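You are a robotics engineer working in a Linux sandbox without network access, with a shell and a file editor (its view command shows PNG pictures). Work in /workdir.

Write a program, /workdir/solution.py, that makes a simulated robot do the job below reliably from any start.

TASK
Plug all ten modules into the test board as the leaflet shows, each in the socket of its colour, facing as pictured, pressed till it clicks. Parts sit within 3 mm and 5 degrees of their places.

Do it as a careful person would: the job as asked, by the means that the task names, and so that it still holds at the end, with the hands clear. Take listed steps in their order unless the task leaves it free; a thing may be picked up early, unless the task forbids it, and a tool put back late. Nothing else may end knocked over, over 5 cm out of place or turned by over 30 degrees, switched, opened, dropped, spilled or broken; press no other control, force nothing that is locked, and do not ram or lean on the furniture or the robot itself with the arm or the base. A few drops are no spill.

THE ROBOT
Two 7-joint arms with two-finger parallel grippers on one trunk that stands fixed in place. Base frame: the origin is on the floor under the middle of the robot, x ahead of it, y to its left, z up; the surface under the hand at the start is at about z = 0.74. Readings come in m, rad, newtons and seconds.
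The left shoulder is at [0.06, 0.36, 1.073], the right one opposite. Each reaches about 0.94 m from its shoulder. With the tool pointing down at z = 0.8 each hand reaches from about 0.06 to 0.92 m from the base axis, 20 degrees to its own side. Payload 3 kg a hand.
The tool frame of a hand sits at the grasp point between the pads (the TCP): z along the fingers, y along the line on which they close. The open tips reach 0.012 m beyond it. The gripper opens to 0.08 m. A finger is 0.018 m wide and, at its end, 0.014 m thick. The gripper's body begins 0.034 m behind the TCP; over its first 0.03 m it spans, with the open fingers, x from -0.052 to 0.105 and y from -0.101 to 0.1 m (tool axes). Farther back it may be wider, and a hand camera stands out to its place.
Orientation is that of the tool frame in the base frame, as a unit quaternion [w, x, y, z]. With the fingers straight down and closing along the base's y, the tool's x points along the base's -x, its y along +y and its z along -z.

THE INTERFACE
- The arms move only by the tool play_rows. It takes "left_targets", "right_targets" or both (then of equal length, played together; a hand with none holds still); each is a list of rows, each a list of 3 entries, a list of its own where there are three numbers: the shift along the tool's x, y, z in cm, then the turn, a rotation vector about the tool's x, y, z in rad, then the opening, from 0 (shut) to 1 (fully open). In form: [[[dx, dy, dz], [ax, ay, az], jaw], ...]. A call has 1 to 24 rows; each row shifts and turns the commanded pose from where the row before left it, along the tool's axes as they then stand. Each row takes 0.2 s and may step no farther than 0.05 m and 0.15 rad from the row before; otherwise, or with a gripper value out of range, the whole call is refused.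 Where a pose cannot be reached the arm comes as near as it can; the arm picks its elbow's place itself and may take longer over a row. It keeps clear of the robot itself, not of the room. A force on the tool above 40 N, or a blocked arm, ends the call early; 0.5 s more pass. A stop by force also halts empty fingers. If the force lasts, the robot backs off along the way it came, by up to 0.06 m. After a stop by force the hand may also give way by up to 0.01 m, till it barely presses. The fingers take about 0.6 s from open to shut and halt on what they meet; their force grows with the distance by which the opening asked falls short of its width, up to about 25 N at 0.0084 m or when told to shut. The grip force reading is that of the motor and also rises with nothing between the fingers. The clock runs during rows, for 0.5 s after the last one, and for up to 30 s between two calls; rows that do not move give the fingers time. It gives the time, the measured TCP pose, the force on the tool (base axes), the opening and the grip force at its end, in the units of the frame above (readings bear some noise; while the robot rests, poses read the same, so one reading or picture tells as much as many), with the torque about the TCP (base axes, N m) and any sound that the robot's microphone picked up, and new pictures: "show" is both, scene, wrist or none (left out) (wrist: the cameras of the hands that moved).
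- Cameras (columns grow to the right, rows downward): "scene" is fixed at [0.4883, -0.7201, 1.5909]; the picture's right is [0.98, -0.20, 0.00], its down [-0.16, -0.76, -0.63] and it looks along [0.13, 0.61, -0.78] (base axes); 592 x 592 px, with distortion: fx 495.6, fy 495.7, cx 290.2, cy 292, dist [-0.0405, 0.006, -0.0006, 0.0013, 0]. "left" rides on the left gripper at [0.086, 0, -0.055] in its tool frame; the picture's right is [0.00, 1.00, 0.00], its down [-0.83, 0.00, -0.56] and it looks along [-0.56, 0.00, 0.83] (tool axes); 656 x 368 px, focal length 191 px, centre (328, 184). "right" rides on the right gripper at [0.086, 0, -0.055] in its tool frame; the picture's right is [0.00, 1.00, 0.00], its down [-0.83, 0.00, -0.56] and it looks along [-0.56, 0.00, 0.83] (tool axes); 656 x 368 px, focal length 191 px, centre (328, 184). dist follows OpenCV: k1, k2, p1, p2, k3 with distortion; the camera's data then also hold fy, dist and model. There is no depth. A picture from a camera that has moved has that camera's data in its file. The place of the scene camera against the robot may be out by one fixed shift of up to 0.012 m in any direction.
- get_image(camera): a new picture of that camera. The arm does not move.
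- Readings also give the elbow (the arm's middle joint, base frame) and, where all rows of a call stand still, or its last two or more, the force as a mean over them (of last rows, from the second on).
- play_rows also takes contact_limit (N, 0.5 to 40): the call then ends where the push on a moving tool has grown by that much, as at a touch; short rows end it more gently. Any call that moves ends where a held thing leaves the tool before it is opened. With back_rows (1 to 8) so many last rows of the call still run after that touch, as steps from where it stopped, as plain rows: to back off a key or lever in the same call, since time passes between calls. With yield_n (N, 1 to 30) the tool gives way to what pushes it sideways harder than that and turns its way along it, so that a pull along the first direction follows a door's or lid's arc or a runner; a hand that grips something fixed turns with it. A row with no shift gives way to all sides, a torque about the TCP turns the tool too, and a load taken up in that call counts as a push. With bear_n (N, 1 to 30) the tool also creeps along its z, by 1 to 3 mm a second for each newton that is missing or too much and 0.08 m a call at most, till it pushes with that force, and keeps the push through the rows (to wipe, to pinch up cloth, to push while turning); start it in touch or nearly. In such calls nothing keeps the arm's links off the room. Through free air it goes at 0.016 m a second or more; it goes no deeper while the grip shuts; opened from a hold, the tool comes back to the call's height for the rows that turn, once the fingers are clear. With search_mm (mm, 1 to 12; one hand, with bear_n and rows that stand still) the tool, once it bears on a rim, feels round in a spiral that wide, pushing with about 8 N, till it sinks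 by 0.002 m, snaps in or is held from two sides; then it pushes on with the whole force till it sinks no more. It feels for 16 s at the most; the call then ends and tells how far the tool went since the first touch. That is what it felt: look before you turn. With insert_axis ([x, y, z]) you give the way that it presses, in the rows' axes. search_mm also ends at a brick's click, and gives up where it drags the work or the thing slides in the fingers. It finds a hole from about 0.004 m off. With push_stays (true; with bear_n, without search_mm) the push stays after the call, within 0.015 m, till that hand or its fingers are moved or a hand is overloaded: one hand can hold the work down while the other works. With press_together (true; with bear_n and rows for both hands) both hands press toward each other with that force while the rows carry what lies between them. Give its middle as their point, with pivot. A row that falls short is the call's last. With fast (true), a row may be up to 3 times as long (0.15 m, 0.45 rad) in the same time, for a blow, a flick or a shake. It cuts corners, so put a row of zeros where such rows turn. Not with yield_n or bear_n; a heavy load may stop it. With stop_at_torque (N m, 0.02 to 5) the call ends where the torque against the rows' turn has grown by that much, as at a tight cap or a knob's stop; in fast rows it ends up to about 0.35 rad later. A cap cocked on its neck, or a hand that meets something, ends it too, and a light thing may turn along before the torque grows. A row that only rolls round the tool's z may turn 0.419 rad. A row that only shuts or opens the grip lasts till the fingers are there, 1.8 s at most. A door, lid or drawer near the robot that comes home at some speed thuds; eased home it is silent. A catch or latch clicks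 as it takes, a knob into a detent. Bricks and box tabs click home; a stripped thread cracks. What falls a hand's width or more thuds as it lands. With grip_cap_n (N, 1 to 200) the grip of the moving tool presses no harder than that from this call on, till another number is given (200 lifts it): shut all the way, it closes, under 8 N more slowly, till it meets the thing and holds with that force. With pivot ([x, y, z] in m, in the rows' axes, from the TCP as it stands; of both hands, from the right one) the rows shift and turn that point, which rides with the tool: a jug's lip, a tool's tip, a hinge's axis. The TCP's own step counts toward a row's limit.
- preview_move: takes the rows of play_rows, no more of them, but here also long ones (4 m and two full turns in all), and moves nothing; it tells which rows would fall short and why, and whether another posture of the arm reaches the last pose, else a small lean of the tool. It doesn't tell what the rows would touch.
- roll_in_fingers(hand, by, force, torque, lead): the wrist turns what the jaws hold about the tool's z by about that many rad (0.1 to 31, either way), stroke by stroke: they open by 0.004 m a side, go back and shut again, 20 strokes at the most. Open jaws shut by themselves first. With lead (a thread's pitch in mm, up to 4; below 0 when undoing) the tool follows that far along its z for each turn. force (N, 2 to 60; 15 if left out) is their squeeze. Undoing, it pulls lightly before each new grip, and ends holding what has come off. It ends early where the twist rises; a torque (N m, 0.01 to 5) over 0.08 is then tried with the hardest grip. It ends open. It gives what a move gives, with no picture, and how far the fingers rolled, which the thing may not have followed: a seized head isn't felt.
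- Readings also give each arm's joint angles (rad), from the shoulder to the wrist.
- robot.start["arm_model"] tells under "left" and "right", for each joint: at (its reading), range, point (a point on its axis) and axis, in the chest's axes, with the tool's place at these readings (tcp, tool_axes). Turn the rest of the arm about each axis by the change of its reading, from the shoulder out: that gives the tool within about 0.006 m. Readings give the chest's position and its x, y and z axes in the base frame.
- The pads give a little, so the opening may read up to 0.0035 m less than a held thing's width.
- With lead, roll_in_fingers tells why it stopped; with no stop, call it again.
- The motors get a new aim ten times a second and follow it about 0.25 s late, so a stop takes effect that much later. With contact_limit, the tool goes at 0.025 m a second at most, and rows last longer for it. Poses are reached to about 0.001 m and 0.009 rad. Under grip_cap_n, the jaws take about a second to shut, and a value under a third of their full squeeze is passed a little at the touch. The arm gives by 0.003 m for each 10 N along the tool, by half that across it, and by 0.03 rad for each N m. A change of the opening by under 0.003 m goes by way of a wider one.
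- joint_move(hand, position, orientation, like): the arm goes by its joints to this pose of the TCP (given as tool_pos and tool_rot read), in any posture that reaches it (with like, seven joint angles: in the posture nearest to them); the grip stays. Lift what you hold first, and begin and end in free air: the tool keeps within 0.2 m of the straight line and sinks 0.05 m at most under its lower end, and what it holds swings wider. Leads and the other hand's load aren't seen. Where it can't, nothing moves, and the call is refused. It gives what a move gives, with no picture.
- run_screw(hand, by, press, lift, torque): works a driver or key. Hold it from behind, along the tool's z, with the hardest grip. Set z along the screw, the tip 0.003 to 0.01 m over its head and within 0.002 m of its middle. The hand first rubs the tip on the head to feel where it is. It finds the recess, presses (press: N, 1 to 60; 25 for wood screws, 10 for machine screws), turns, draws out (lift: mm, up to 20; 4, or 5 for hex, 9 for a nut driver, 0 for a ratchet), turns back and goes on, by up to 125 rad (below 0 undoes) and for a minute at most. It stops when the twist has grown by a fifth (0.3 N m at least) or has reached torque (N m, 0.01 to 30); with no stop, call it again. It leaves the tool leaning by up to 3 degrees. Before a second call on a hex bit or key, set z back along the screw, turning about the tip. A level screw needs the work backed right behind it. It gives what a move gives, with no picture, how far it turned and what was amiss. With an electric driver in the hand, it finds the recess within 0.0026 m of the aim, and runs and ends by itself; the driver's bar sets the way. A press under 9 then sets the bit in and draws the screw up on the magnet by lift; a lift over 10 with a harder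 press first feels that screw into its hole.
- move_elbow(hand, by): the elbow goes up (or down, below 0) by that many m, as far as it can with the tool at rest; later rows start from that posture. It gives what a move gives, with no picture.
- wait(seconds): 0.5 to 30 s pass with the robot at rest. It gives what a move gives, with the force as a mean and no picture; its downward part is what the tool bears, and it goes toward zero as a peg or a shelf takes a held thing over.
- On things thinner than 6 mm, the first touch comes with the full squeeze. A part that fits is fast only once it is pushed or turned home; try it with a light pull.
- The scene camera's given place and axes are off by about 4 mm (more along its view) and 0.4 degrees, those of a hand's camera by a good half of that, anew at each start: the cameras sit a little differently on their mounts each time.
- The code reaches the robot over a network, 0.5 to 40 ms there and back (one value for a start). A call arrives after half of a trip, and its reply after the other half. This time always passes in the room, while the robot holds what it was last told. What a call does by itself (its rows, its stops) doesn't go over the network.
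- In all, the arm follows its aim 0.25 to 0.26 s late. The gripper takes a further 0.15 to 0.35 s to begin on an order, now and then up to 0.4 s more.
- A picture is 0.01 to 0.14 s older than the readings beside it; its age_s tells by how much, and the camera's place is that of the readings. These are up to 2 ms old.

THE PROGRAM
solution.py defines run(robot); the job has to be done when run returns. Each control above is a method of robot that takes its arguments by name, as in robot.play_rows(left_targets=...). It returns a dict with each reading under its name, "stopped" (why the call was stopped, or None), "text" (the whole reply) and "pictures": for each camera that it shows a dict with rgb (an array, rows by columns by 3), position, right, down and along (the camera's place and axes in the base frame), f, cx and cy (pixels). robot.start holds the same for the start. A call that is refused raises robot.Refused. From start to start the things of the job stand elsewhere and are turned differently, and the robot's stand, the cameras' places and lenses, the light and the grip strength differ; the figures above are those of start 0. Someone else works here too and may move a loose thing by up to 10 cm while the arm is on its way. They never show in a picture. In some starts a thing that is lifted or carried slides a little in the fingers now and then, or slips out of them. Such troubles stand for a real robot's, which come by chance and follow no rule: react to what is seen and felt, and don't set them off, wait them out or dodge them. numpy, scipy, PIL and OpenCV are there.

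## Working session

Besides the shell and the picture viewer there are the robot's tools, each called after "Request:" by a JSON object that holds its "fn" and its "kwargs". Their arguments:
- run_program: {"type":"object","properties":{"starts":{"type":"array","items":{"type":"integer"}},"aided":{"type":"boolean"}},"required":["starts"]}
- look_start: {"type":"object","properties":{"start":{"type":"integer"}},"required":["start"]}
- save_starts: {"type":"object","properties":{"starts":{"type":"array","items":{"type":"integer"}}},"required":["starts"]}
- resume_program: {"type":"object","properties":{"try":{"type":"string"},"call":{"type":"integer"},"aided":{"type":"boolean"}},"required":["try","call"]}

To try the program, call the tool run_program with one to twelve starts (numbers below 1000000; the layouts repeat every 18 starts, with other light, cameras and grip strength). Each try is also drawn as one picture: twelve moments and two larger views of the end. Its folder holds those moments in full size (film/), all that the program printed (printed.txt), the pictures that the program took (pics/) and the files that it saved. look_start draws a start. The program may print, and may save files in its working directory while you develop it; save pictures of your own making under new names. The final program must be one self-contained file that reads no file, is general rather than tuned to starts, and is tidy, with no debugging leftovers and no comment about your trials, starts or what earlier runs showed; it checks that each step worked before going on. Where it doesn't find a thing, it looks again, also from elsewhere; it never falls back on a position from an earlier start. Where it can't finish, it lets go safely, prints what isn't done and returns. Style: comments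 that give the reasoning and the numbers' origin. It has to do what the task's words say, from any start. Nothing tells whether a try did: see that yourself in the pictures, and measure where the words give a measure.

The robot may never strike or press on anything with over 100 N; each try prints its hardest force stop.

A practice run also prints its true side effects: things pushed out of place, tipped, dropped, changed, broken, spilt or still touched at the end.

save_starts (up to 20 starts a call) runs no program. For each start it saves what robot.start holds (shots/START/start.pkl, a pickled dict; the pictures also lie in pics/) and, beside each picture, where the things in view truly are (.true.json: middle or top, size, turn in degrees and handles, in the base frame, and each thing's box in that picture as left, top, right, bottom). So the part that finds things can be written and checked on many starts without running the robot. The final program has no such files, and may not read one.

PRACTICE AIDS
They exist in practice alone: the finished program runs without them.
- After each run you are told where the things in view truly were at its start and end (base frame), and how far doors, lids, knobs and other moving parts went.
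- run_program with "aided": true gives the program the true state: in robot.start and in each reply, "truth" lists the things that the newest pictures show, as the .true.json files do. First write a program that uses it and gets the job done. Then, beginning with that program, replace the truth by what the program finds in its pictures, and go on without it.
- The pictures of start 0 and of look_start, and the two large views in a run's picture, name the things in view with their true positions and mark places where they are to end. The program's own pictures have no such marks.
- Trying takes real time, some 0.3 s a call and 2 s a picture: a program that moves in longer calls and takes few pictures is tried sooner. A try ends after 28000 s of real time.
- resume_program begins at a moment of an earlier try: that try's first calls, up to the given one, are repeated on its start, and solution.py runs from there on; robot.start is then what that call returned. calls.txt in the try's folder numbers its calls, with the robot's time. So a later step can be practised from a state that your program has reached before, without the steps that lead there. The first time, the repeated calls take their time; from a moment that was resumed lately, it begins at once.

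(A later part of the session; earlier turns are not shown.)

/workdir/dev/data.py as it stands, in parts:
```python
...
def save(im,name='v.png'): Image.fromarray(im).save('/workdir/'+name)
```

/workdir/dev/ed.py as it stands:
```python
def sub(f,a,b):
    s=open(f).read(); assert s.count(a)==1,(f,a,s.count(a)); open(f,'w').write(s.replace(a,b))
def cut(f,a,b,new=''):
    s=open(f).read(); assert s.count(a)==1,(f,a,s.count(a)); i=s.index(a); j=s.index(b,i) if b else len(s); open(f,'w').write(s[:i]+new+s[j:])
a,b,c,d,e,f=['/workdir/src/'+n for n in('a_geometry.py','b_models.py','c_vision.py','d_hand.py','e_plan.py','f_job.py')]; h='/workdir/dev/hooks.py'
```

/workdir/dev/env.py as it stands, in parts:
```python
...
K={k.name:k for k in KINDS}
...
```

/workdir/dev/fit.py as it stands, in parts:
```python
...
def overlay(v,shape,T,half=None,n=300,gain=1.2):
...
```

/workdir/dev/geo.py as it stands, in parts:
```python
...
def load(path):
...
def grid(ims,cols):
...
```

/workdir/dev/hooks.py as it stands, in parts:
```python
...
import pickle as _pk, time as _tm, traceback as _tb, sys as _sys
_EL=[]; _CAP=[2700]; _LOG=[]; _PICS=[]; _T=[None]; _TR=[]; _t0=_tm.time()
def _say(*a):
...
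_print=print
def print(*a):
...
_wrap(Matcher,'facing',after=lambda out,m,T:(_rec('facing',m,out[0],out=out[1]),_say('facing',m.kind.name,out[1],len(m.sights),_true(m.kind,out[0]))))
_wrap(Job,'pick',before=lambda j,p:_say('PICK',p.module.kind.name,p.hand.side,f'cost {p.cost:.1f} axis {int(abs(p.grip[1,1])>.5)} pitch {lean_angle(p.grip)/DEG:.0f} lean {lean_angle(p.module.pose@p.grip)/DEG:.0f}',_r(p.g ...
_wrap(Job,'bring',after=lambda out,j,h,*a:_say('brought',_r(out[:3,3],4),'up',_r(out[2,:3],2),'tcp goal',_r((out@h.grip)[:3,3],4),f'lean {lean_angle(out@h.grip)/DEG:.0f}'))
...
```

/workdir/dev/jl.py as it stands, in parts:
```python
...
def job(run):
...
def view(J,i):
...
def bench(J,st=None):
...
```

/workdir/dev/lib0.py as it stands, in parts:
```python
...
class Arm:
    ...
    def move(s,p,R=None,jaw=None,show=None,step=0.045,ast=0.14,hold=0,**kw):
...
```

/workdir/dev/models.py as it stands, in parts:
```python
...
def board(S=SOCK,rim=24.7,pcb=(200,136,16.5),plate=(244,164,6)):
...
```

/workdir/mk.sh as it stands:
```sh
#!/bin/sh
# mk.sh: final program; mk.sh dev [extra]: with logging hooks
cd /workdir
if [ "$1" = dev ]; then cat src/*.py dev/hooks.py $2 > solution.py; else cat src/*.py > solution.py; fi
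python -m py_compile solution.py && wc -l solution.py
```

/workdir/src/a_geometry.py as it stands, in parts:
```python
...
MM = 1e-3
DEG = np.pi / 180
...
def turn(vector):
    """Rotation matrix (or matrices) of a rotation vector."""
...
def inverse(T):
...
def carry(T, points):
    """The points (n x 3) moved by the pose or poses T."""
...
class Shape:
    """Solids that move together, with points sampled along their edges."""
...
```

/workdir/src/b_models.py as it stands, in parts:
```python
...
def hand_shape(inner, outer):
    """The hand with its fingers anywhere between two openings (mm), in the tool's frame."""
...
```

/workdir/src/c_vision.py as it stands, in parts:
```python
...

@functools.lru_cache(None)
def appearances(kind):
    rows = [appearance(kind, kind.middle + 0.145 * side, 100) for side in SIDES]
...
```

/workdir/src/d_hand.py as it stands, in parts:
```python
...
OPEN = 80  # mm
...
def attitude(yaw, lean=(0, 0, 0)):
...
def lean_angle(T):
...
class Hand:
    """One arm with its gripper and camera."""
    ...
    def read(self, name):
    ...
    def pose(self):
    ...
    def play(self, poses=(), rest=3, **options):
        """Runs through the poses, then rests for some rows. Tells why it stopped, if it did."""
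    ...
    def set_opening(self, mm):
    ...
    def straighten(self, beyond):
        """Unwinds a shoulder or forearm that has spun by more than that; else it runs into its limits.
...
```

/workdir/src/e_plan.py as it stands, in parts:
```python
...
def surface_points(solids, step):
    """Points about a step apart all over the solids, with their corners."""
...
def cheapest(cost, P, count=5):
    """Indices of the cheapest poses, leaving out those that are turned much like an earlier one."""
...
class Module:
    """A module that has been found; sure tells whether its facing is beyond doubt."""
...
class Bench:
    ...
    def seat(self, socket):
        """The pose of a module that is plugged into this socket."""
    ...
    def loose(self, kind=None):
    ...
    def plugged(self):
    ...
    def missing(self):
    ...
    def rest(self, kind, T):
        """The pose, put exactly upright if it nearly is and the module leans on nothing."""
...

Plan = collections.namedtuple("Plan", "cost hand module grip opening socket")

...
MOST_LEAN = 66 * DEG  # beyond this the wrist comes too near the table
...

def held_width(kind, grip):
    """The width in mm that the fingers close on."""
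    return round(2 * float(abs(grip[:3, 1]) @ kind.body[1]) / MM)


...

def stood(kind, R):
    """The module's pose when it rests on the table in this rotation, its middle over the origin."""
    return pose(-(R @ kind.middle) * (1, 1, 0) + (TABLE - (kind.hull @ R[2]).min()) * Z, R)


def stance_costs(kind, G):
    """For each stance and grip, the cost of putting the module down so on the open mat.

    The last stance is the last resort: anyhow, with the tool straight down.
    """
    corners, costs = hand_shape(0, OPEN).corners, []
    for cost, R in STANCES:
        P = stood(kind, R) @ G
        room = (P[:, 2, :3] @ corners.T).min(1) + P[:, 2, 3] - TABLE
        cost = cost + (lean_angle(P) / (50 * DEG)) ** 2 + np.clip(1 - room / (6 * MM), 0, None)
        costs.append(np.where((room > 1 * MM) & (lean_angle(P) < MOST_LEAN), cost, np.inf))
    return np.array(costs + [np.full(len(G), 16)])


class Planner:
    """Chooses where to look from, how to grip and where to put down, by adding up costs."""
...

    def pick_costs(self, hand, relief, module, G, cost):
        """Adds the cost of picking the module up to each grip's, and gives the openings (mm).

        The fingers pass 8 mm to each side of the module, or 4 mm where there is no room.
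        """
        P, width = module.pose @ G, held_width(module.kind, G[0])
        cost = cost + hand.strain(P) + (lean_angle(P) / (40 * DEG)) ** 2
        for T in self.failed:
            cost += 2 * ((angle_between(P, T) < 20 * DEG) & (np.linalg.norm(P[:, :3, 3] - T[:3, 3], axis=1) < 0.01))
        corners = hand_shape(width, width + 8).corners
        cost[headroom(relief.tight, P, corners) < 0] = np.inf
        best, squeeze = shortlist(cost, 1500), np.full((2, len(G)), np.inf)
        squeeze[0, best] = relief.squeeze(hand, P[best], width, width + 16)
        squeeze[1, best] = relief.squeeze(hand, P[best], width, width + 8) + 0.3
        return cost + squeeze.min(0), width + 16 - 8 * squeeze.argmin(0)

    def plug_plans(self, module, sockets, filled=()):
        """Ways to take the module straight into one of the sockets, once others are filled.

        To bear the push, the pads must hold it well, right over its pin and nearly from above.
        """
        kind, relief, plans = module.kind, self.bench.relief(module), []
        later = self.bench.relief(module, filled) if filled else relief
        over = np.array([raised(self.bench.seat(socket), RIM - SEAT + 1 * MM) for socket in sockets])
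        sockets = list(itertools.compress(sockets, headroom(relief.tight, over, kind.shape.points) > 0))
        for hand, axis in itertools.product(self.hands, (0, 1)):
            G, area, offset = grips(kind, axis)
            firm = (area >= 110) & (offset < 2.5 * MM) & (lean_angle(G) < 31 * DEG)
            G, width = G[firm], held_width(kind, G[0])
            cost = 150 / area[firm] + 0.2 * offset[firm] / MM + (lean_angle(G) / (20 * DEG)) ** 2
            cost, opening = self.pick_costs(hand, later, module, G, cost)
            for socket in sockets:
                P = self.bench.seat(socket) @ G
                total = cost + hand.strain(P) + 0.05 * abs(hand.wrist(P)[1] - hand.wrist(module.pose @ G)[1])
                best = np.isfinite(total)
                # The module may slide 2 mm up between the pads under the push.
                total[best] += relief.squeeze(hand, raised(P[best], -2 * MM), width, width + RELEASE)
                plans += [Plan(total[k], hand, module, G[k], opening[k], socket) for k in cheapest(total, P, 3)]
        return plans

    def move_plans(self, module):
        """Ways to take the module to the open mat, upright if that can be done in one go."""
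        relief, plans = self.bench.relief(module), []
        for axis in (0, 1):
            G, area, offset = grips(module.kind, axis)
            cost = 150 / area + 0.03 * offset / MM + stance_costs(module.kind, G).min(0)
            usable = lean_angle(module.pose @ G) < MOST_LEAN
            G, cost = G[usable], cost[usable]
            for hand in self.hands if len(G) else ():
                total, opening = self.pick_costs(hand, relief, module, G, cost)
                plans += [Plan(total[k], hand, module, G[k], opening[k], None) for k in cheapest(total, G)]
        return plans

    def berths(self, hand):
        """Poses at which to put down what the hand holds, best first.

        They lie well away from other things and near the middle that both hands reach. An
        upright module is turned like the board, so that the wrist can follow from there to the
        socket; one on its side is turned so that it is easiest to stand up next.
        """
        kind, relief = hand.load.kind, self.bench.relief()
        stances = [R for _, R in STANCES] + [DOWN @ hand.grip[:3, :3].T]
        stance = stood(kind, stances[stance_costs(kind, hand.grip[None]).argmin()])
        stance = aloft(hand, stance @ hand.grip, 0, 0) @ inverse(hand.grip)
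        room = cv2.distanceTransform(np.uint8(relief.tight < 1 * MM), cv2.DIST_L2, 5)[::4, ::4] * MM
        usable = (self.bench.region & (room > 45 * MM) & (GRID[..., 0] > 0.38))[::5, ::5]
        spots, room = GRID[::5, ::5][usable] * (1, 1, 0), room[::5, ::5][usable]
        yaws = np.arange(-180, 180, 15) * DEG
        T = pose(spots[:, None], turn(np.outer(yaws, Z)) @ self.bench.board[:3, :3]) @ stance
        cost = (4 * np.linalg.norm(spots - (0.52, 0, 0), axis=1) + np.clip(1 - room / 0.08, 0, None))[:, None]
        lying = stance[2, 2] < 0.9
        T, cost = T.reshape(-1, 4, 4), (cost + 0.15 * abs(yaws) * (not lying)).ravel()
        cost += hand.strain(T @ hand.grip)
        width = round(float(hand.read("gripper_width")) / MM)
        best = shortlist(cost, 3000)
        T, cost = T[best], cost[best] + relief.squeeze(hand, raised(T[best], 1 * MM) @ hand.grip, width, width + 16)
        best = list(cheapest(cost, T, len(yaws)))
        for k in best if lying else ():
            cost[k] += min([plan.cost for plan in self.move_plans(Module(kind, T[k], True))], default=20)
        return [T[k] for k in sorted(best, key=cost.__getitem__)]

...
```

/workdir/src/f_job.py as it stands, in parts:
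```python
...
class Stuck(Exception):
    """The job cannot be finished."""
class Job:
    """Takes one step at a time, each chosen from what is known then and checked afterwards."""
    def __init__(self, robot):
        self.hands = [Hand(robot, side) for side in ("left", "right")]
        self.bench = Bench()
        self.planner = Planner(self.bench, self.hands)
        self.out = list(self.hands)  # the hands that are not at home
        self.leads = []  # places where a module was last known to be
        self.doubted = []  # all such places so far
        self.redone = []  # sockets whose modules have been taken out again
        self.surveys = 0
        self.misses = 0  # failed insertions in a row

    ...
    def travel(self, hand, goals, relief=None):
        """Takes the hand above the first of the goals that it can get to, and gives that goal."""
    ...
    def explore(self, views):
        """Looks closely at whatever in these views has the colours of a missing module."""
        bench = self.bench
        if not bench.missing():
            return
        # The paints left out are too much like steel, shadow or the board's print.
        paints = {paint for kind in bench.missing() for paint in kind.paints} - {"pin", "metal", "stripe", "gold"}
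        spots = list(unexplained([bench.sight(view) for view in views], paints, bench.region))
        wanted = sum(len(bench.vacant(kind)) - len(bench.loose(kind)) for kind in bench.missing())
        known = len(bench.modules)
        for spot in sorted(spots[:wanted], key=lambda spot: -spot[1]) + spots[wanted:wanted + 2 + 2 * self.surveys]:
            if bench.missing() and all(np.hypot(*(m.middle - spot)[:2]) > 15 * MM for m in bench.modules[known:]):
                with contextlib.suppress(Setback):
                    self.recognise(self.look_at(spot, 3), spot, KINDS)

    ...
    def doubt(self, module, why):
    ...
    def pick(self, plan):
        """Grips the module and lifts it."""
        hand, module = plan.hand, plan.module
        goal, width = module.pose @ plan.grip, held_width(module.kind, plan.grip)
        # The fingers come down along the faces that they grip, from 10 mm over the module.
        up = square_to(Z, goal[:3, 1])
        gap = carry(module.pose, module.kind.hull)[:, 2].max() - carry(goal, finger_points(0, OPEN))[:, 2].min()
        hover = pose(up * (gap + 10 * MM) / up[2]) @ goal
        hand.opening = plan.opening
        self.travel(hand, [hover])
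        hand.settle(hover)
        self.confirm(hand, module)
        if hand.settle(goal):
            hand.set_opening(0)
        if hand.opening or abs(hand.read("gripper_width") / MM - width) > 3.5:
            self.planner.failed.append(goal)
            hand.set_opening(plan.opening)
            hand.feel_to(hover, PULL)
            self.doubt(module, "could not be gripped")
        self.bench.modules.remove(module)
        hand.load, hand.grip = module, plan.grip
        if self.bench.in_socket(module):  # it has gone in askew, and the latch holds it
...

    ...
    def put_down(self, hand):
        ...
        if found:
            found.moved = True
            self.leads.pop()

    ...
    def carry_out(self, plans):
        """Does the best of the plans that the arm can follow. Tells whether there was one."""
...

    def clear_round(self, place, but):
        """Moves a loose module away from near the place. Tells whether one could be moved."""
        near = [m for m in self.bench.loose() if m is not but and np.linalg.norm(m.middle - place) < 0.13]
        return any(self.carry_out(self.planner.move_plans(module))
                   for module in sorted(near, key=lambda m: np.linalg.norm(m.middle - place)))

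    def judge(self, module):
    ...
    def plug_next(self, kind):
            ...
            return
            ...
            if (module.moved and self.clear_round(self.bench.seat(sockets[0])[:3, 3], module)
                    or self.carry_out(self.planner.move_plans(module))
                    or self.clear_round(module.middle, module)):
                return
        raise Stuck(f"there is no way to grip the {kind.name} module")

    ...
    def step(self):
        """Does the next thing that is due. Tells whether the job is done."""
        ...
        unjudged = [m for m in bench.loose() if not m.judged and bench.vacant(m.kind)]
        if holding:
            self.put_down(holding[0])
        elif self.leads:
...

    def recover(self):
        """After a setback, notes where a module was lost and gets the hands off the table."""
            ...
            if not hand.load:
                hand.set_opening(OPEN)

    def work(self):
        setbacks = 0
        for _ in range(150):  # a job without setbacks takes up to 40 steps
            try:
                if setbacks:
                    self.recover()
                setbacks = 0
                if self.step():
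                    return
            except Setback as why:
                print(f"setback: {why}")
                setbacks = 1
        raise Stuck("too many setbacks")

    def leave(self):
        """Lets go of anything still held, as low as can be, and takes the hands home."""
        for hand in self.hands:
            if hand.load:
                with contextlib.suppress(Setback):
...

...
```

```bash
cd /workdir/dev; python - <<'EOF'
from ed import *
sub(e,'"cost hand module grip opening socket"','"cost hand module grip width opening socket"')
cut(e,'''def held_width(kind, grip):''','''@functools.lru_cache(None)
def grips''','''def held_width(kind, axis):
    """The width in mm that the fingers close on across the module's x or y (0, 1)."""
    return round(2 * kind.body[1, axis] / MM)


def square(G):
    """Whether grips close across the module's x or y; only then does it keep its pose in them."""
    return abs(G[..., :2, 1]).max(-1) > 0.9999


''')
sub(e,'''def stood(kind, R):''','''def pinches(module):
    """Grips that close level on whatever of the module comes between the pads, near its middle:
    tool poses in the module's frame, widths (mm), and costs for how likely it is to twist out."""
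    points = carry(module.pose, surface_points(module.kind.shape.solids, 2 * MM)) - module.middle
    shifts = np.array([(x, 0, -z) for x in range(-6, 7, 3) for z in range(2, 15, 3)]) * MM
    found = []
    for yaw, pitch in itertools.product(np.arange(0, 360, 10) * DEG, np.arange(-36, 37, 18) * DEG):
        R = attitude(yaw) @ turn(pitch * Y)
        for shift in shifts:
            local = points @ R - shift
            local = local[(abs(local[:, 0]) < 9 * MM) & (local[:, 2] < 12 * MM)]
            if len(local) > len(points) / 5:
                low, high = local[:, 1].min(), local[:, 1].max()
                a, b = (local[abs(local[:, 1] - side) < 1.5 * MM].mean(0) for side in (low, high))
                cost = 6 * np.hypot(*(a - b)[::2]) / (high - low) + 0.15 * np.linalg.norm(shift) / MM
                found.append((pose(module.middle + R @ (shift + Y * (low + high) / 2), R), (high - low) / MM, cost))
    P, widths, costs = map(np.array, zip(*found))
    return inverse(module.pose) @ P, 2 * np.int32(np.ceil(widths / 2)), costs


def stood(kind, R):''')
sub(e,"np.where((room > 1 * MM) & (lean_angle(P) < MOST_LEAN), cost, np.inf)","np.where((room > 1 * MM) & (lean_angle(P) < MOST_LEAN) & square(G), cost, np.inf)")
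sub(e,'''    def pick_costs(self, hand, relief, module, G, cost):''','''    def pick_costs(self, hand, relief, module, G, width, cost):''')
sub(e,"        P, width = module.pose @ G, held_width(module.kind, G[0])\n","        P = module.pose @ G\n")
sub(e,"G, width = G[firm], held_width(kind, G[0])","G, width = G[firm], held_width(kind, axis)")
sub(e,"self.pick_costs(hand, later, module, G, cost)","self.pick_costs(hand, later, module, G, width, cost)")
sub(e,"plans += [Plan(total[k], hand, module, G[k], opening[k], socket) for k in cheapest(total, P, 3)]","plans += [Plan(total[k], hand, module, G[k], width, opening[k], socket)\n                          for k in cheapest(total, P, 3)]")
cut(e,'''    def move_plans(self, module):''','''    def berths''','''    def lift_plans(self, module, relief, G, width, cost):
        """The best of these grips for each hand."""
        for hand in self.hands if len(G) else ():
            total, opening = self.pick_costs(hand, relief, module, G, width, cost)
            yield from (Plan(total[k], hand, module, G[k], width, opening[k], None) for k in cheapest(total, G))

    def move_plans(self, module):
        """Ways to take the module to the open mat, upright if that can be done in one go."""
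        relief, plans = self.bench.relief(module), []
        for axis in (0, 1):
            G, area, offset = grips(module.kind, axis)
            cost = 150 / area + 0.03 * offset / MM + stance_costs(module.kind, G).min(0)
            usable = lean_angle(module.pose @ G) < MOST_LEAN
            plans += self.lift_plans(module, relief, G[usable], held_width(module.kind, axis), cost[usable])
        return plans

    def pinch_plans(self, module):
        """Ways to take the module there anyhow, for when its flat sides cannot be got at."""
        relief, (G, widths, cost) = self.bench.relief(module), pinches(module)
        return [plan for width in np.unique(widths).tolist()
                for plan in self.lift_plans(module, relief, G[widths == width], width, cost[widths == width])]

''')
sub(f,"        goal, width = module.pose @ plan.grip, held_width(module.kind, plan.grip)\n","        goal = module.pose @ plan.grip\n")
sub(f,'''        if hand.opening or abs(hand.read("gripper_width") / MM - width) > 3.5:''','''        slack = 3.5 if square(plan.grip) else 0.8 * plan.width  # mm; the pads give by that much
        if hand.opening or abs(hand.read("gripper_width") / MM - plan.width) > slack:''')
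sub(f,'''    def clear_round(self, place, but):''','''    def move(self, module):
        """Takes the module to the open mat. Tells whether there was a way."""
        return self.carry_out(self.planner.move_plans(module)) or self.carry_out(self.planner.pinch_plans(module))

    def clear_round(self, place, but):''')
sub(f,'''        return any(self.carry_out(self.planner.move_plans(module))
                   for module in sorted(near, key=lambda m: np.linalg.norm(m.middle - place)))''','''        return any(self.move(module) for module in sorted(near, key=lambda m: np.linalg.norm(m.middle - place)))''')
sub(f,'''            self.carry_out(self.planner.move_plans(module))

''','''            self.move(module)

''')
sub(f,'''                    or self.carry_out(self.planner.move_plans(module))
                    or self.clear_round(module.middle, module)):
                return
        raise Stuck(f"there is no way to grip the {kind.name} module")''','''                    or self.move(module) or self.clear_round(module.middle, module)):
                return
        self.doubt(modules[0], "cannot be got at")''')
sub(f,'''                hand.set_opening(OPEN)

''','''                hand.set_opening(OPEN)
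            hand.straighten(1.2)

''')
cut(f,'''    def work(self):''','''    def leave''','''    def work(self):
        setbacks, shaken = collections.Counter(), False
        for _ in range(150):  # a job without setbacks takes up to 40 steps
            try:
                if shaken:
                    shaken = False
                    self.recover()
                if self.step():
                    return
            except Setback as why:
                print(f"setback: {why}")
                shaken, key = True, (str(why), len(self.bench.plugged()))
                setbacks[key] += 1
                if setbacks[key] == 8:
                    raise Stuck(why) from None
        raise Stuck("too many setbacks")

''')
sub(f,'''        if holding:
''','''        if not bench.missing():
            self.surveys = 1
        if holding:
''')
sub(f,"        self.surveys = 0\n","        self.surveys = 0  # since all modules were last accounted for, with the first\n")
EOF
cat > tpinch.py <<'EOF'
from jl import *
class R: pass
ims=[]
for run,n,T in pickle.load(open('/tmp/cases.pkl','rb')):
    J=job(run); r=R(); r.start=J['start']; hands=[Hand(r,s) for s in('left','right')]; e=J['log'][n]
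    b=bench(J,e['state']); kind=K[e['kind']]; m=Module(kind,b.rest(kind,T),True); b.modules.append(m); t0=time.time()
    P=sorted(Planner(b,hands).pinch_plans(m),key=lambda p:p.cost); print(run,len(P),round(time.time()-t0,1))
    for p in P[:4]: print('   ',round(p.cost,1),p.hand.side,p.width,p.opening,'axis',p.grip[:3,1].round(2),'at',(p.grip[:3,3]*1e3).round(),'lean',round(lean_angle(m.pose@p.grip)/DEG))
    p=P[0]; hs=hand_shape(p.width,p.width); fing=Shape([hs.solids[3],hs.solids[5]],0.5*MM)
    ims+=[overlay(view(J,i),[(kind.shape,T),(fing,m.pose@p.grip)],half=70,n=280) for i in e['pics'][:4]]
    h=p.hand; h.load,h.grip=m,p.grip; h.reply=dict(h.reply); h.reply[h.side+'_gripper_width']=p.width*MM; b.modules.remove(m); t0=time.time(); B=Planner(b,hands).berths(h); print('  berths',len(B),B[0][:3].round(2).tolist(),round(time.time()-t0,1))
save(grid(ims,4))
EOF
python tpinch.py
```

```text
019_start213 9 0.7
    2.8 right 38 54 axis [-0.06  0.01 -1.  ] at [-6. 10. 18.] lean 18
    3.0 right 36 52 axis [-0.06  0.01 -1.  ] at [-7. 13. 18.] lean 18
    3.1 right 34 50 axis [ 0.29  0.   -0.96] at [-3. 13. 14.] lean 18
    3.3 right 38 54 axis [ 0.29  0.   -0.96] at [ 1.  9. 17.] lean 18
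  berths 22 [[-0.43, -0.16, 0.89, 0.48], [0.86, 0.24, 0.45, -0.01], [-0.29, 0.96, 0.03, 0.75]] 2.8
019_start218 98 0.7
    1.6 left 26 42 axis [-0.07  0.01  1.  ] at [-1.  6. 12.] lean 0
    1.6 right 26 42 axis [-0.07  0.01  1.  ] at [-1.  6. 12.] lean 0
    1.6 left 26 42 axis [ 0.07 -0.01 -1.  ] at [-1.  6. 12.] lean 0
    1.7 right 26 42 axis [ 0.07 -0.01 -1.  ] at [-1.  6. 12.] lean 0
  berths 22 [[0.6, -0.26, 0.76, 0.49], [0.71, -0.27, -0.65, 0.01], [0.37, 0.93, 0.02, 0.75]] 2.8
019_start222 54 0.3
    2.8 left 32 48 axis [-0.54  0.22 -0.81] at [ 5.  2. 12.] lean 0
    2.8 right 32 48 axis [-0.54  0.22 -0.81] at [ 5.  2. 12.] lean 0
    2.8 left 32 48 axis [ 0.54 -0.22  0.81] at [ 5.  2. 12.] lean 0
    2.8 right 32 48 axis [ 0.54 -0.22  0.81] at [ 5.  2. 12.] lean 0
  berths 23 [[-0.54, 0.33, 0.77, 0.49], [0.71, -0.32, 0.63, -0.01], [0.45, 0.89, -0.06, 0.75]] 2.3
```

View /workdir/v.png

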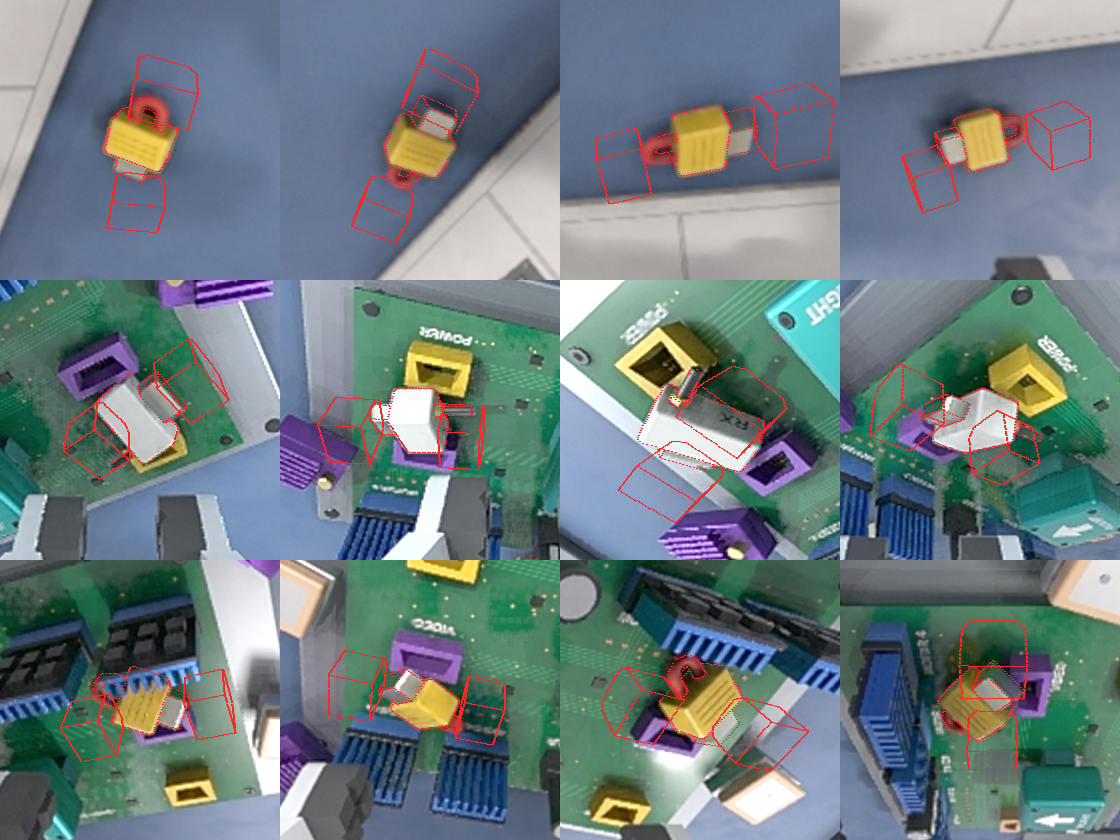

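```bash
cd /workdir/dev; python - <<'EOF'
from ed import *
sub(f,"            found.moved = True\n","            found.moved, found.judged = True, found.pose[2, 2] > 0.99\n")
sub(f,'''        near = [m for m in self.bench.loose() if m is not but and np.linalg.norm(m.middle - place) < 0.13]
''','''        near = [m for m in self.bench.loose()
                if m is not but and not m.moved and np.linalg.norm(m.middle - place) < 0.13]
''')
sub(h,"_CAP=[2700]","_CAP=[3400]")
sub(h,"axis {int(abs(p.grip[1,1])>.5)} pitch","axis {int(abs(p.grip[1,1])>.5) if square(p.grip) else \"PINCH\"} w {p.width} pitch")
EOF
cat > x_stress.py <<'EOF'
_plug=Job.plug; _RNG=[None]; _ND=[0]
def _dropping(j,h,so):
    if _RNG[0] is None: _RNG[0]=np.random.default_rng(int(abs(h.robot.start['left_tool_pos'][0])*1e4+abs(h.robot.start['right_tool_pos'][1])*1e5))
    rng=_RNG[0]
    if rng.random()<0.33 and _ND[0]<5:
        _ND[0]+=1; T=j.bench.seat(so)@h.grip; T[:2,3]+=rng.uniform(-.04,.04,2)+(j.bench.board[:2,3]-T[:2,3])*0.4
        try: j.travel(h,[T])
        except Setback: return _plug(j,h,so)
        _print('DROP'); m=h.load; h.load=None; h.set_opening(float(h.read('gripper_width'))/MM+8); h.set_opening(0); h.load=m; h.play()
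    return _plug(j,h,so)
Job.plug=_dropping
EOF
cd ..; ./mk.sh dev dev/x_stress.py; python --version
```

```text
1922 solution.py
Python 3.13.15
```

Request:
{"fn": "run_program", "kwargs": {"starts": [234,236,237,246,247,249], "aided": true}}

```text
start 234: the program ran to its end; ended at 1890 s after 1016 calls; force stops 0; side effects: none; picture: runs/020_start234/film.png
truly, at the start (base frame, m): blue speed module middle [0.754, 0.345, 0.758], turned 143.0 degrees; blue speed module middle [0.51, -0.053, 0.758], turned 80.0 degrees; blue speed module middle [0.55, -0.118, 0.758], turned -43.0 degrees; blue speed module middle [0.85, -0.015, 0.746], turned 99.0 degrees; teal flight module middle [0.582, -0.19, 0.754], turned 22.0 degrees; beige satellite module middle [0.808, -0.035, 0.753], turned -61.0 degrees; white radio module middle [0.618, -0.125, 0.758], turned -90.0 degrees; purple video module middle [0.594, -0.51, 0.752], turned -25.0 degrees; black filter module middle [0.913, -0.347, 0.758], turned 171.0 degrees; yellow power plug middle [0.821, -0.163, 0.75], turned 175.0 degrees; speed module holder middle [0.69, 0.177, 0.748], turned -90.0 degrees; module holder middle [0.715, -0.36, 0.748], turned -90.0 degrees; leaflet middle [1.002, -0.005, 0.873], turned -87.0 degrees
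truly, at the end (base frame, m): blue speed module middle [0.753, -0.01, 0.775], turned -90.0 degrees; blue speed module middle [0.753, -0.05, 0.775], turned -90.0 degrees; blue speed module middle [0.753, -0.17, 0.775], turned -90.0 degrees; blue speed module middle [0.753, -0.13, 0.775], turned -90.0 degrees; teal flight module middle [0.688, -0.09, 0.771], turned -90.0 degrees; beige satellite module middle [0.707, -0.022, 0.768], turned -90.0 degrees; white radio module middle [0.664, -0.022, 0.775], turned -90.0 degrees; purple video module middle [0.707, -0.158, 0.769], turned -90.0 degrees; black filter module middle [0.753, -0.09, 0.775], turned -91.0 degrees; yellow power plug middle [0.664, -0.158, 0.775], turned -90.0 degrees; module holder middle [0.715, -0.36, 0.748], turned -90.0 degrees; speed module holder middle [0.69, 0.177, 0.748], turned -90.0 degrees
DROP
[922] blue has left the fingers
DROP
[1265] beige has left the fingers
DROP
[1507] purple has left the fingers
DROP
[1698] purple has left the fingers
[1884] all tens are plugged
end t=1890 calls 1016 pics 188 real 1609 cpu 200 rss 684

start 236: the program ran to its end; ended at 2772 s after 1423 calls; force stops 0; side effects: none; picture: runs/020_start236/film.png
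truly, at the start (base frame, m): blue speed module middle [0.43, 0.14, 0.746], turned -7.0 degrees; blue speed module middle [0.522, 0.098, 0.758], turned 175.0 degrees; blue speed module middle [0.44, 0.32, 0.764], turned 91.0 degrees; blue speed module middle [0.82, -0.045, 0.758], turned -146.0 degrees; teal flight module middle [0.791, 0.033, 0.754], turned -174.0 degrees; beige satellite module middle [0.726, -0.286, 0.757], turned 52.0 degrees; white radio module middle [0.502, -0.036, 0.758], turned 87.0 degrees; purple video module middle [0.672, -0.106, 0.758], turned 69.0 degrees; black filter module middle [0.697, -0.205, 0.764], turned 45.0 degrees; yellow power plug middle [0.748, -0.415, 0.746], turned -7.0 degrees; module holder middle [0.672, -0.292, 0.748], turned -95.0 degrees; speed module holder middle [0.518, 0.253, 0.748], turned -93.0 degrees; leaflet middle [0.97, 0.016, 0.873], turned -90.0 degrees
truly, at the end (base frame, m): blue speed module middle [0.703, -0.03, 0.775], turned -90.0 degrees; blue speed module middle [0.703, 0.05, 0.775], turned -90.0 degrees; blue speed module middle [0.703, -0.07, 0.775], turned -90.0 degrees; blue speed module middle [0.703, 0.09, 0.775], turned -91.0 degrees; teal flight module middle [0.638, 0.01, 0.771], turned -90.0 degrees; beige satellite module middle [0.501, 0.06, 0.751], turned -60.0 degrees; white radio module middle [0.502, -0.036, 0.758], turned 87.0 degrees; purple video module middle [0.694, -0.116, 0.756], turned 74.0 degrees; black filter module middle [0.703, 0.01, 0.775], turned -90.0 degrees; yellow power plug middle [0.422, -0.08, 0.758], turned -104.0 degrees; module holder middle [0.672, -0.292, 0.748], turned -95.0 degrees; speed module holder middle [0.518, 0.253, 0.748], turned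 -93.0 degrees
[487] yellow could not be gripped
DROP
[679] blue has left the fingers
[872] blue has left the fingers
DROP
[1093] blue has left the fingers
DROP
[1154] blue has left the fingers
[1222] blue could not be gripped
[1272] blue could not be gripped
[1321] blue could not be gripped
[1450] blue could not be gripped
[1592] blue has left the fingers
DROP
[1981] beige has left the fingers
[2042] beige is not where it was
[2115] beige could not be gripped
[2185] beige could not be gripped
[2333] beige could not be gripped
[2402] beige could not be gripped
[2484] beige could not be gripped
[2549] beige could not be gripped
[2622] beige could not be gripped
[2763] beige could not be gripped
[2763] not finished (the beige could not be gripped); not plugged: beige, purple, white, yellow
end t=2772 calls 1423 pics 233 real 2310 cpu 327 rss 696

start 237: the program ran to its end; ended at 2589 s after 1343 calls; force stops 0; side effects: none; picture: runs/020_start237/film.png
truly, at the start (base frame, m): blue speed module middle [0.753, 0.267, 0.758], turned 129.0 degrees; blue speed module middle [0.534, 0.103, 0.758], turned 178.0 degrees; blue speed module middle [0.456, 0.182, 0.758], turned 150.0 degrees; blue speed module middle [0.445, -0.013, 0.758], turned -27.0 degrees; teal flight module middle [0.68, -0.247, 0.76], turned -176.0 degrees; beige satellite module middle [0.712, -0.15, 0.751], turned 176.0 degrees; white radio module middle [0.787, -0.116, 0.758], turned -28.0 degrees; purple video module middle [0.567, -0.074, 0.755], turned 157.0 degrees; black filter module middle [0.759, -0.082, 0.748], turned -22.0 degrees; yellow power plug middle [0.565, -0.282, 0.764], turned 177.0 degrees; speed module holder middle [0.64, 0.277, 0.748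], turned -90.0 degrees; module holder middle [0.626, -0.302, 0.748], turned -101.0 degrees; leaflet middle [0.962, 0.046, 0.873], turned -92.0 degrees
truly, at the end (base frame, m): blue speed module middle [0.703, 0.09, 0.775], turned -90.0 degrees; blue speed module middle [0.703, 0.05, 0.775], turned -91.0 degrees; blue speed module middle [0.703, -0.07, 0.775], turned -90.0 degrees; blue speed module middle [0.703, -0.03, 0.775], turned -90.0 degrees; teal flight module middle [0.638, 0.01, 0.771], turned -90.0 degrees; beige satellite module middle [0.657, 0.078, 0.768], turned -90.0 degrees; white radio module middle [0.614, 0.078, 0.775], turned -90.0 degrees; purple video module middle [0.657, -0.058, 0.769], turned -90.0 degrees; black filter module middle [0.703, 0.01, 0.775], turned -90.0 degrees; yellow power plug middle [0.614, -0.058, 0.774], turned -90.0 degrees; module holder middle [0.626, -0.302, 0.748], turned -101.0 degrees; speed module holder middle [0.64, 0.277, 0.748], turned -90.0 degrees
DROP
[583] blue has left the fingers
[948] black is not where it was
DROP
[1078] blue has left the fingers
DROP
[1266] blue has left the fingers
DROP
[1466] black has left the fingers
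[1623] black is not where it was
DROP
[1897] beige has left the fingers
[1999] beige could not be gripped
[2062] beige could not be gripped
[2130] beige could not be gripped
[2579] all tens are plugged
end t=2589 calls 1343 pics 259 real 2228 cpu 327 rss 776

start 246: the program ran to its end; ended at 2031 s after 1088 calls; force stops 0; side effects: none; picture: runs/020_start246/film.png
truly, at the start (base frame, m): blue speed module middle [0.811, 0.014, 0.758], turned 133.0 degrees; blue speed module middle [0.451, -0.05, 0.758], turned 59.0 degrees; blue speed module middle [0.751, 0.193, 0.764], turned 145.0 degrees; blue speed module middle [0.607, 0.127, 0.758], turned 110.0 degrees; teal flight module middle [0.523, -0.211, 0.754], turned 124.0 degrees; beige satellite module middle [0.407, -0.212, 0.751], turned 89.0 degrees; white radio module middle [0.483, -0.427, 0.758], turned 141.0 degrees; purple video module middle [0.637, -0.172, 0.754], turned -108.0 degrees; black filter module middle [0.667, -0.296, 0.764], turned 141.0 degrees; yellow power plug middle [0.495, -0.298, 0.758], turned 123.0 degrees; speed module holder middle [0.679, 0.258, 0.748], turned -92.0 degrees; module holder middle [0.697, -0.311, 0.748], turned -86.0 degrees
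truly, at the end (base frame, m): blue speed module middle [0.703, 0.0, 0.775], turned -90.0 degrees; blue speed module middle [0.703, 0.04, 0.775], turned -90.0 degrees; blue speed module middle [0.703, -0.08, 0.775], turned -90.0 degrees; blue speed module middle [0.703, -0.12, 0.775], turned -90.0 degrees; teal flight module middle [0.638, -0.04, 0.771], turned -89.0 degrees; beige satellite module middle [0.657, 0.028, 0.768], turned -90.0 degrees; white radio module middle [0.614, 0.028, 0.775], turned -90.0 degrees; purple video module middle [0.657, -0.108, 0.769], turned -90.0 degrees; black filter module middle [0.703, -0.04, 0.775], turned -90.0 degrees; yellow power plug middle [0.614, -0.108, 0.775], turned -89.0 degrees; module holder middle [0.697, -0.311, 0.748], turned -86.0 degrees; speed module holder middle [0.679, 0.258, 0.748], turned -92.0 degrees; green stock bin middle [0.98, 0.54, 0.775], turned -86.0 degrees
DROP
[394] blue has left the fingers
[640] blue could not be gripped
DROP
[998] black has left the fingers
[1133] black could not be gripped
DROP
[1342] teal has left the fingers
DROP
[1452] beige has left the fingers
DROP
[1579] beige has left the fingers
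[1822] white has left the fingers
[2023] all tens are plugged
end t=2031 calls 1088 pics 192 real 1624 cpu 225 rss 662

start 247: the program ran to its end; ended at 2449 s after 1305 calls; force stops 0; side effects: none; picture: runs/020_start247/film.png
truly, at the start (base frame, m): blue speed module middle [0.594, -0.079, 0.758], turned 57.0 degrees; blue speed module middle [0.858, -0.078, 0.758], turned -118.0 degrees; blue speed module middle [0.861, 0.086, 0.758], turned 111.0 degrees; blue speed module middle [0.479, 0.042, 0.758], turned 23.0 degrees; teal flight module middle [0.526, -0.176, 0.754], turned -86.0 degrees; beige satellite module middle [0.735, -0.358, 0.757], turned 58.0 degrees; white radio module middle [0.643, -0.256, 0.758], turned -139.0 degrees; purple video module middle [0.862, -0.291, 0.752], turned -95.0 degrees; black filter module middle [0.801, -0.097, 0.751], turned -89.0 degrees; yellow power plug middle [0.632, -0.083, 0.765], turned -173.0 degrees; module holder middle [0.69, -0.401, 0.748], turned -101.0 degrees; speed module holder middle [0.69, 0.177, 0.748], turned -90.0 degrees
truly, at the end (base frame, m): blue speed module middle [0.753, -0.17, 0.775], turned -90.0 degrees; blue speed module middle [0.754, -0.01, 0.775], turned -90.0 degrees; blue speed module middle [0.753, -0.05, 0.775], turned -89.0 degrees; blue speed module middle [0.753, -0.13, 0.775], turned -90.0 degrees; teal flight module middle [0.688, -0.09, 0.771], turned -90.0 degrees; beige satellite module middle [0.707, -0.022, 0.768], turned -90.0 degrees; white radio module middle [0.664, -0.022, 0.775], turned -91.0 degrees; purple video module middle [0.707, -0.158, 0.769], turned -90.0 degrees; black filter module middle [0.753, -0.091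, 0.775], turned -91.0 degrees; yellow power plug middle [0.664, -0.158, 0.775], turned -91.0 degrees; module holder middle [0.69, -0.401, 0.748], turned -101.0 degrees; speed module holder middle [0.69, 0.177, 0.748], turned -90.0 degrees
DROP
[700] blue has left the fingers
[838] blue could not be gripped
[889] blue could not be gripped
[940] blue could not be gripped
[1000] blue could not be gripped
[1055] blue could not be gripped
[1105] blue could not be gripped
[1166] blue could not be gripped
DROP
[1405] blue has left the fingers
DROP
[1458] blue has left the fingers
DROP
[1549] blue has left the fingers
[1608] blue could not be gripped
[1659] blue could not be gripped
[1706] blue could not be gripped
DROP
[2148] purple has left the fingers
[2192] purple could not be gripped
[2440] all tens are plugged
end t=2449 calls 1305 pics 215 real 1950 cpu 278 rss 595

start 249: the program ran to its end; ended at 2456 s after 1273 calls; force stops 0; side effects: none; picture: runs/020_start249/film.png
truly, at the start (base frame, m): blue speed module middle [0.796, 0.005, 0.758], turned -37.0 degrees; blue speed module middle [0.665, 0.067, 0.746], turned -163.0 degrees; blue speed module middle [0.614, 0.311, 0.758], turned 178.0 degrees; blue speed module middle [0.687, 0.178, 0.764], turned -171.0 degrees; teal flight module middle [0.566, -0.161, 0.757], turned -159.0 degrees; beige satellite module middle [0.773, -0.265, 0.751], turned -45.0 degrees; white radio module middle [0.89, -0.374, 0.758], turned 95.0 degrees; purple video module middle [0.716, -0.343, 0.758], turned -92.0 degrees; black filter module middle [0.679, -0.299, 0.766], turned 83.0 degrees; yellow power plug middle [0.585, -0.484, 0.758], turned -80.0 degrees; module holder middle [0.598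, -0.34, 0.748], turned -97.0 degrees; speed module holder middle [0.64, 0.177, 0.748], turned -90.0 degrees
truly, at the end (base frame, m): blue speed module middle [0.703, -0.17, 0.775], turned -90.0 degrees; blue speed module middle [0.703, -0.01, 0.775], turned -90.0 degrees; blue speed module middle [0.703, -0.05, 0.775], turned -90.0 degrees; blue speed module middle [0.703, -0.13, 0.775], turned -90.0 degrees; teal flight module middle [0.638, -0.09, 0.771], turned -90.0 degrees; beige satellite module middle [0.657, -0.022, 0.768], turned -90.0 degrees; white radio module middle [0.614, -0.022, 0.775], turned -90.0 degrees; purple video module middle [0.657, -0.158, 0.769], turned -90.0 degrees; black filter module middle [0.703, -0.09, 0.775], turned -93.0 degrees; yellow power plug middle [0.614, -0.158, 0.775], turned -89.0 degrees; module holder middle [0.598, -0.34, 0.748], turned -97.0 degrees; speed module holder middle [0.64, 0.177, 0.748], turned -90.0 degrees; green stock bin middle [0.98, 0.49, 0.775], turned -86.0 degrees
[403] blue has left the fingers
DROP
[634] blue has left the fingers
[960] blue is not where it was
[1027] blue has left the fingers
[1072] blue could not be gripped
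[1123] blue could not be gripped
DROP
[1248] blue has left the fingers
[1320] blue could not be gripped
[1393] blue has left the fingers
DROP
[1533] blue has left the fingers
[1674] blue could not be gripped
DROP
[1862] black has left the fingers
[1930] black is not where it was
DROP
[2118] teal has left the fingers
[2450] all tens are plugged
end t=2456 calls 1273 pics 235 real 2107 cpu 316 rss 663
```

```bash
cd /workdir; for r in 247:800:1170 ; do IFS=: read s a b <<< "$r"; W=200 dev/L 020_start$s $a $b | grep -v "RECOVER\|LEAD"; done; W=170 dev/L 020_start247 820 840 all
```

```text
[ 815.8] merit 1612 blue [0.512, -0.022, 0.746] up [0.02, -1.0, 0.01] 3200 [2.6, 2.4, 2.3] 0.5
[ 815.8] facing blue True 3 TRUE d[0.1, -0.3, -0.2] yaw0 tilt89/90
[ 815.8] PICK blue right cost 4.8 axis 0 w 30 pitch 40 lean 49 [-0.0, -10.0, 32.0] open 46 socket None goal [0.4961, 0.0057, 0.7559]
[ 832.5] confirms True blue off [1.8] [2.3] 0.55 TRUE d[0.1, -0.3, -0.2] yaw0 tilt89/90
[ 837.8] ## setback: the blue module could not be gripped
[ 865.5] merit 1367 blue [0.512, -0.022, 0.746] up [0.05, -1.0, -0.01] 2815 [2.6, 1.3, 2.4] 0.49
[ 865.5] facing blue True 3 TRUE d[0.4, -0.4, -0.5] yaw1 tilt90/90
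[ 865.5] PICK blue right cost 5.9 axis 0 w 30 pitch 60 lean 31 [-0.0, -12.0, 28.0] open 46 socket None goal [0.4979, 0.0021, 0.7574]
[ 889.4] ## setback: the blue module could not be gripped
[ 911.6] merit 1645 blue [0.512, -0.022, 0.746] up [0.01, -1.0, -0.0] 3054 [2.6, 2.5, 2.1] 0.54
[ 911.6] merit 186 black [0.527, -0.006, 0.75] up [0.91, -0.38, -0.14] 614 [0.0, 1.4, 1.8] 0.3
[ 911.6] merit 117 beige [0.501, -0.004, 0.754] up [-0.92, 0.0, -0.39] 332 [-0.4, 0.8, 0.8] 0.36
[ 911.6] facing blue True 3 TRUE d[0.4, -0.5, -0.0] yaw0 tilt90/90
[ 911.6] PICK blue right cost 6.6 axis 0 w 30 pitch 40 lean 50 [-0.0, -10.0, 30.0] open 46 socket None goal [0.4974, 0.0039, 0.756]
[ 940.2] ## setback: the blue module could not be gripped
[ 966.9] merit 1467 blue [0.512, -0.022, 0.746] up [0.01, -1.0, 0.0] 2939 [2.4, 2.4, 2.1] 0.5
[ 966.9] facing blue True 3 TRUE d[0.4, -0.6, 0.2] yaw0 tilt90/90
[ 966.9] PICK blue right cost 6.9 axis 0 w 30 pitch 60 lean 30 [-0.0, -10.0, 30.0] open 46 socket None goal [0.4975, 0.0038, 0.7562]
[1000.4] ## setback: the blue module could not be gripped
[1021.8] merit 1449 blue [0.512, -0.022, 0.746] up [0.03, -1.0, -0.0] 2700 [2.5, 2.3, 1.6] 0.54
[1021.8] facing blue True 3 TRUE d[0.4, -0.7, -0.2] yaw0 tilt90/90
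[1021.8] PICK blue right cost 7.6 axis 0 w 30 pitch 65 lean 25 [-0.0, -10.0, 40.0] open 46 socket None goal [0.4923, 0.0124, 0.7557]
[1055.3] ## setback: the blue module could not be gripped
[1076.6] merit 1431 blue [0.512, -0.022, 0.746] up [0.03, -1.0, -0.01] 2737 [2.4, 2.3, 1.7] 0.52
[1076.6] facing blue True 3 TRUE d[0.3, -0.4, -0.3] yaw0 tilt90/90
[1076.6] PICK blue right cost 9.3 axis 0 w 30 pitch 40 lean 50 [-0.0, -12.0, 30.0] open 46 socket None goal [0.497, 0.0039, 0.7576]
[1105.0] ## setback: the blue module could not be gripped
[1131.4] merit 1468 blue [0.512, -0.022, 0.746] up [0.03, -1.0, -0.0] 2952 [2.5, 2.4, 2.1] 0.5
[1131.4] facing blue True 3 TRUE d[0.5, -0.5, -0.2] yaw0 tilt90/90
[1131.4] PICK blue right cost 9.2 axis 0 w 30 pitch 60 lean 30 [-0.0, -12.0, 30.0] open 46 socket None goal [0.4973, 0.0038, 0.7578]
[1165.9] ## setback: the blue module could not be gripped
[ 823.3]   c435 r 24r  [0.496, 0.0059, 0.8249] F [-0.5, 0.1, 0.4] w 0.0459
[ 824.6]   c436 r 4r  [0.4959, 0.0057, 0.8241] F [0.4, 0.1, -0.1] w 0.0459
[ 827.9]   c437 r 6r {'contact_limit': 3.0} [0.4961, 0.0042, 0.7737] F [-0.8, 0.5, -0.1] w 0.0459
[ 829.4]   c438 r 5r {'contact_limit': 3.0} [0.4962, 0.0041, 0.7764] F [1.0, -0.3, 0.1] w 0.0459
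[ 830.9]   c439 r 5r {'contact_limit': 3.0} [0.4962, 0.0057, 0.7754] F [0.1, -0.5, 0.0] w 0.0459
[ 832.5]   c440 r 5r {'contact_limit': 3.0} [0.4956, 0.0049, 0.7754] F [-0.2, 0.6, -0.3] w 0.0459
[ 832.5]   pic 87
[ 832.5] confirms True blue off [1.8] [2.3] 0.55 TRUE d[0.1, -0.3, -0.2] yaw0 tilt89/90
[ 834.6]   c442 r 5r {'contact_limit': 3.0} [0.4955, 0.0038, 0.7557] F [0.2, 0.5, 0.4] w 0.0459 stopped in row 4 (right hand): the force on the tool changed by as much as
[ 835.7]   c443 r 3r  [0.4955, 0.0038, 0.7557] F [-0.7, -0.6, 1.0] w 0.0459
[ 837.8]   c444 r 5r {'contact_limit': 6} [0.4958, 0.0052, 0.7742] F [-0.6, -0.9, 0.1] w 0.0459
[ 837.8] ## setback: the blue module could not be gripped
[ 837.8] RECOVER
```

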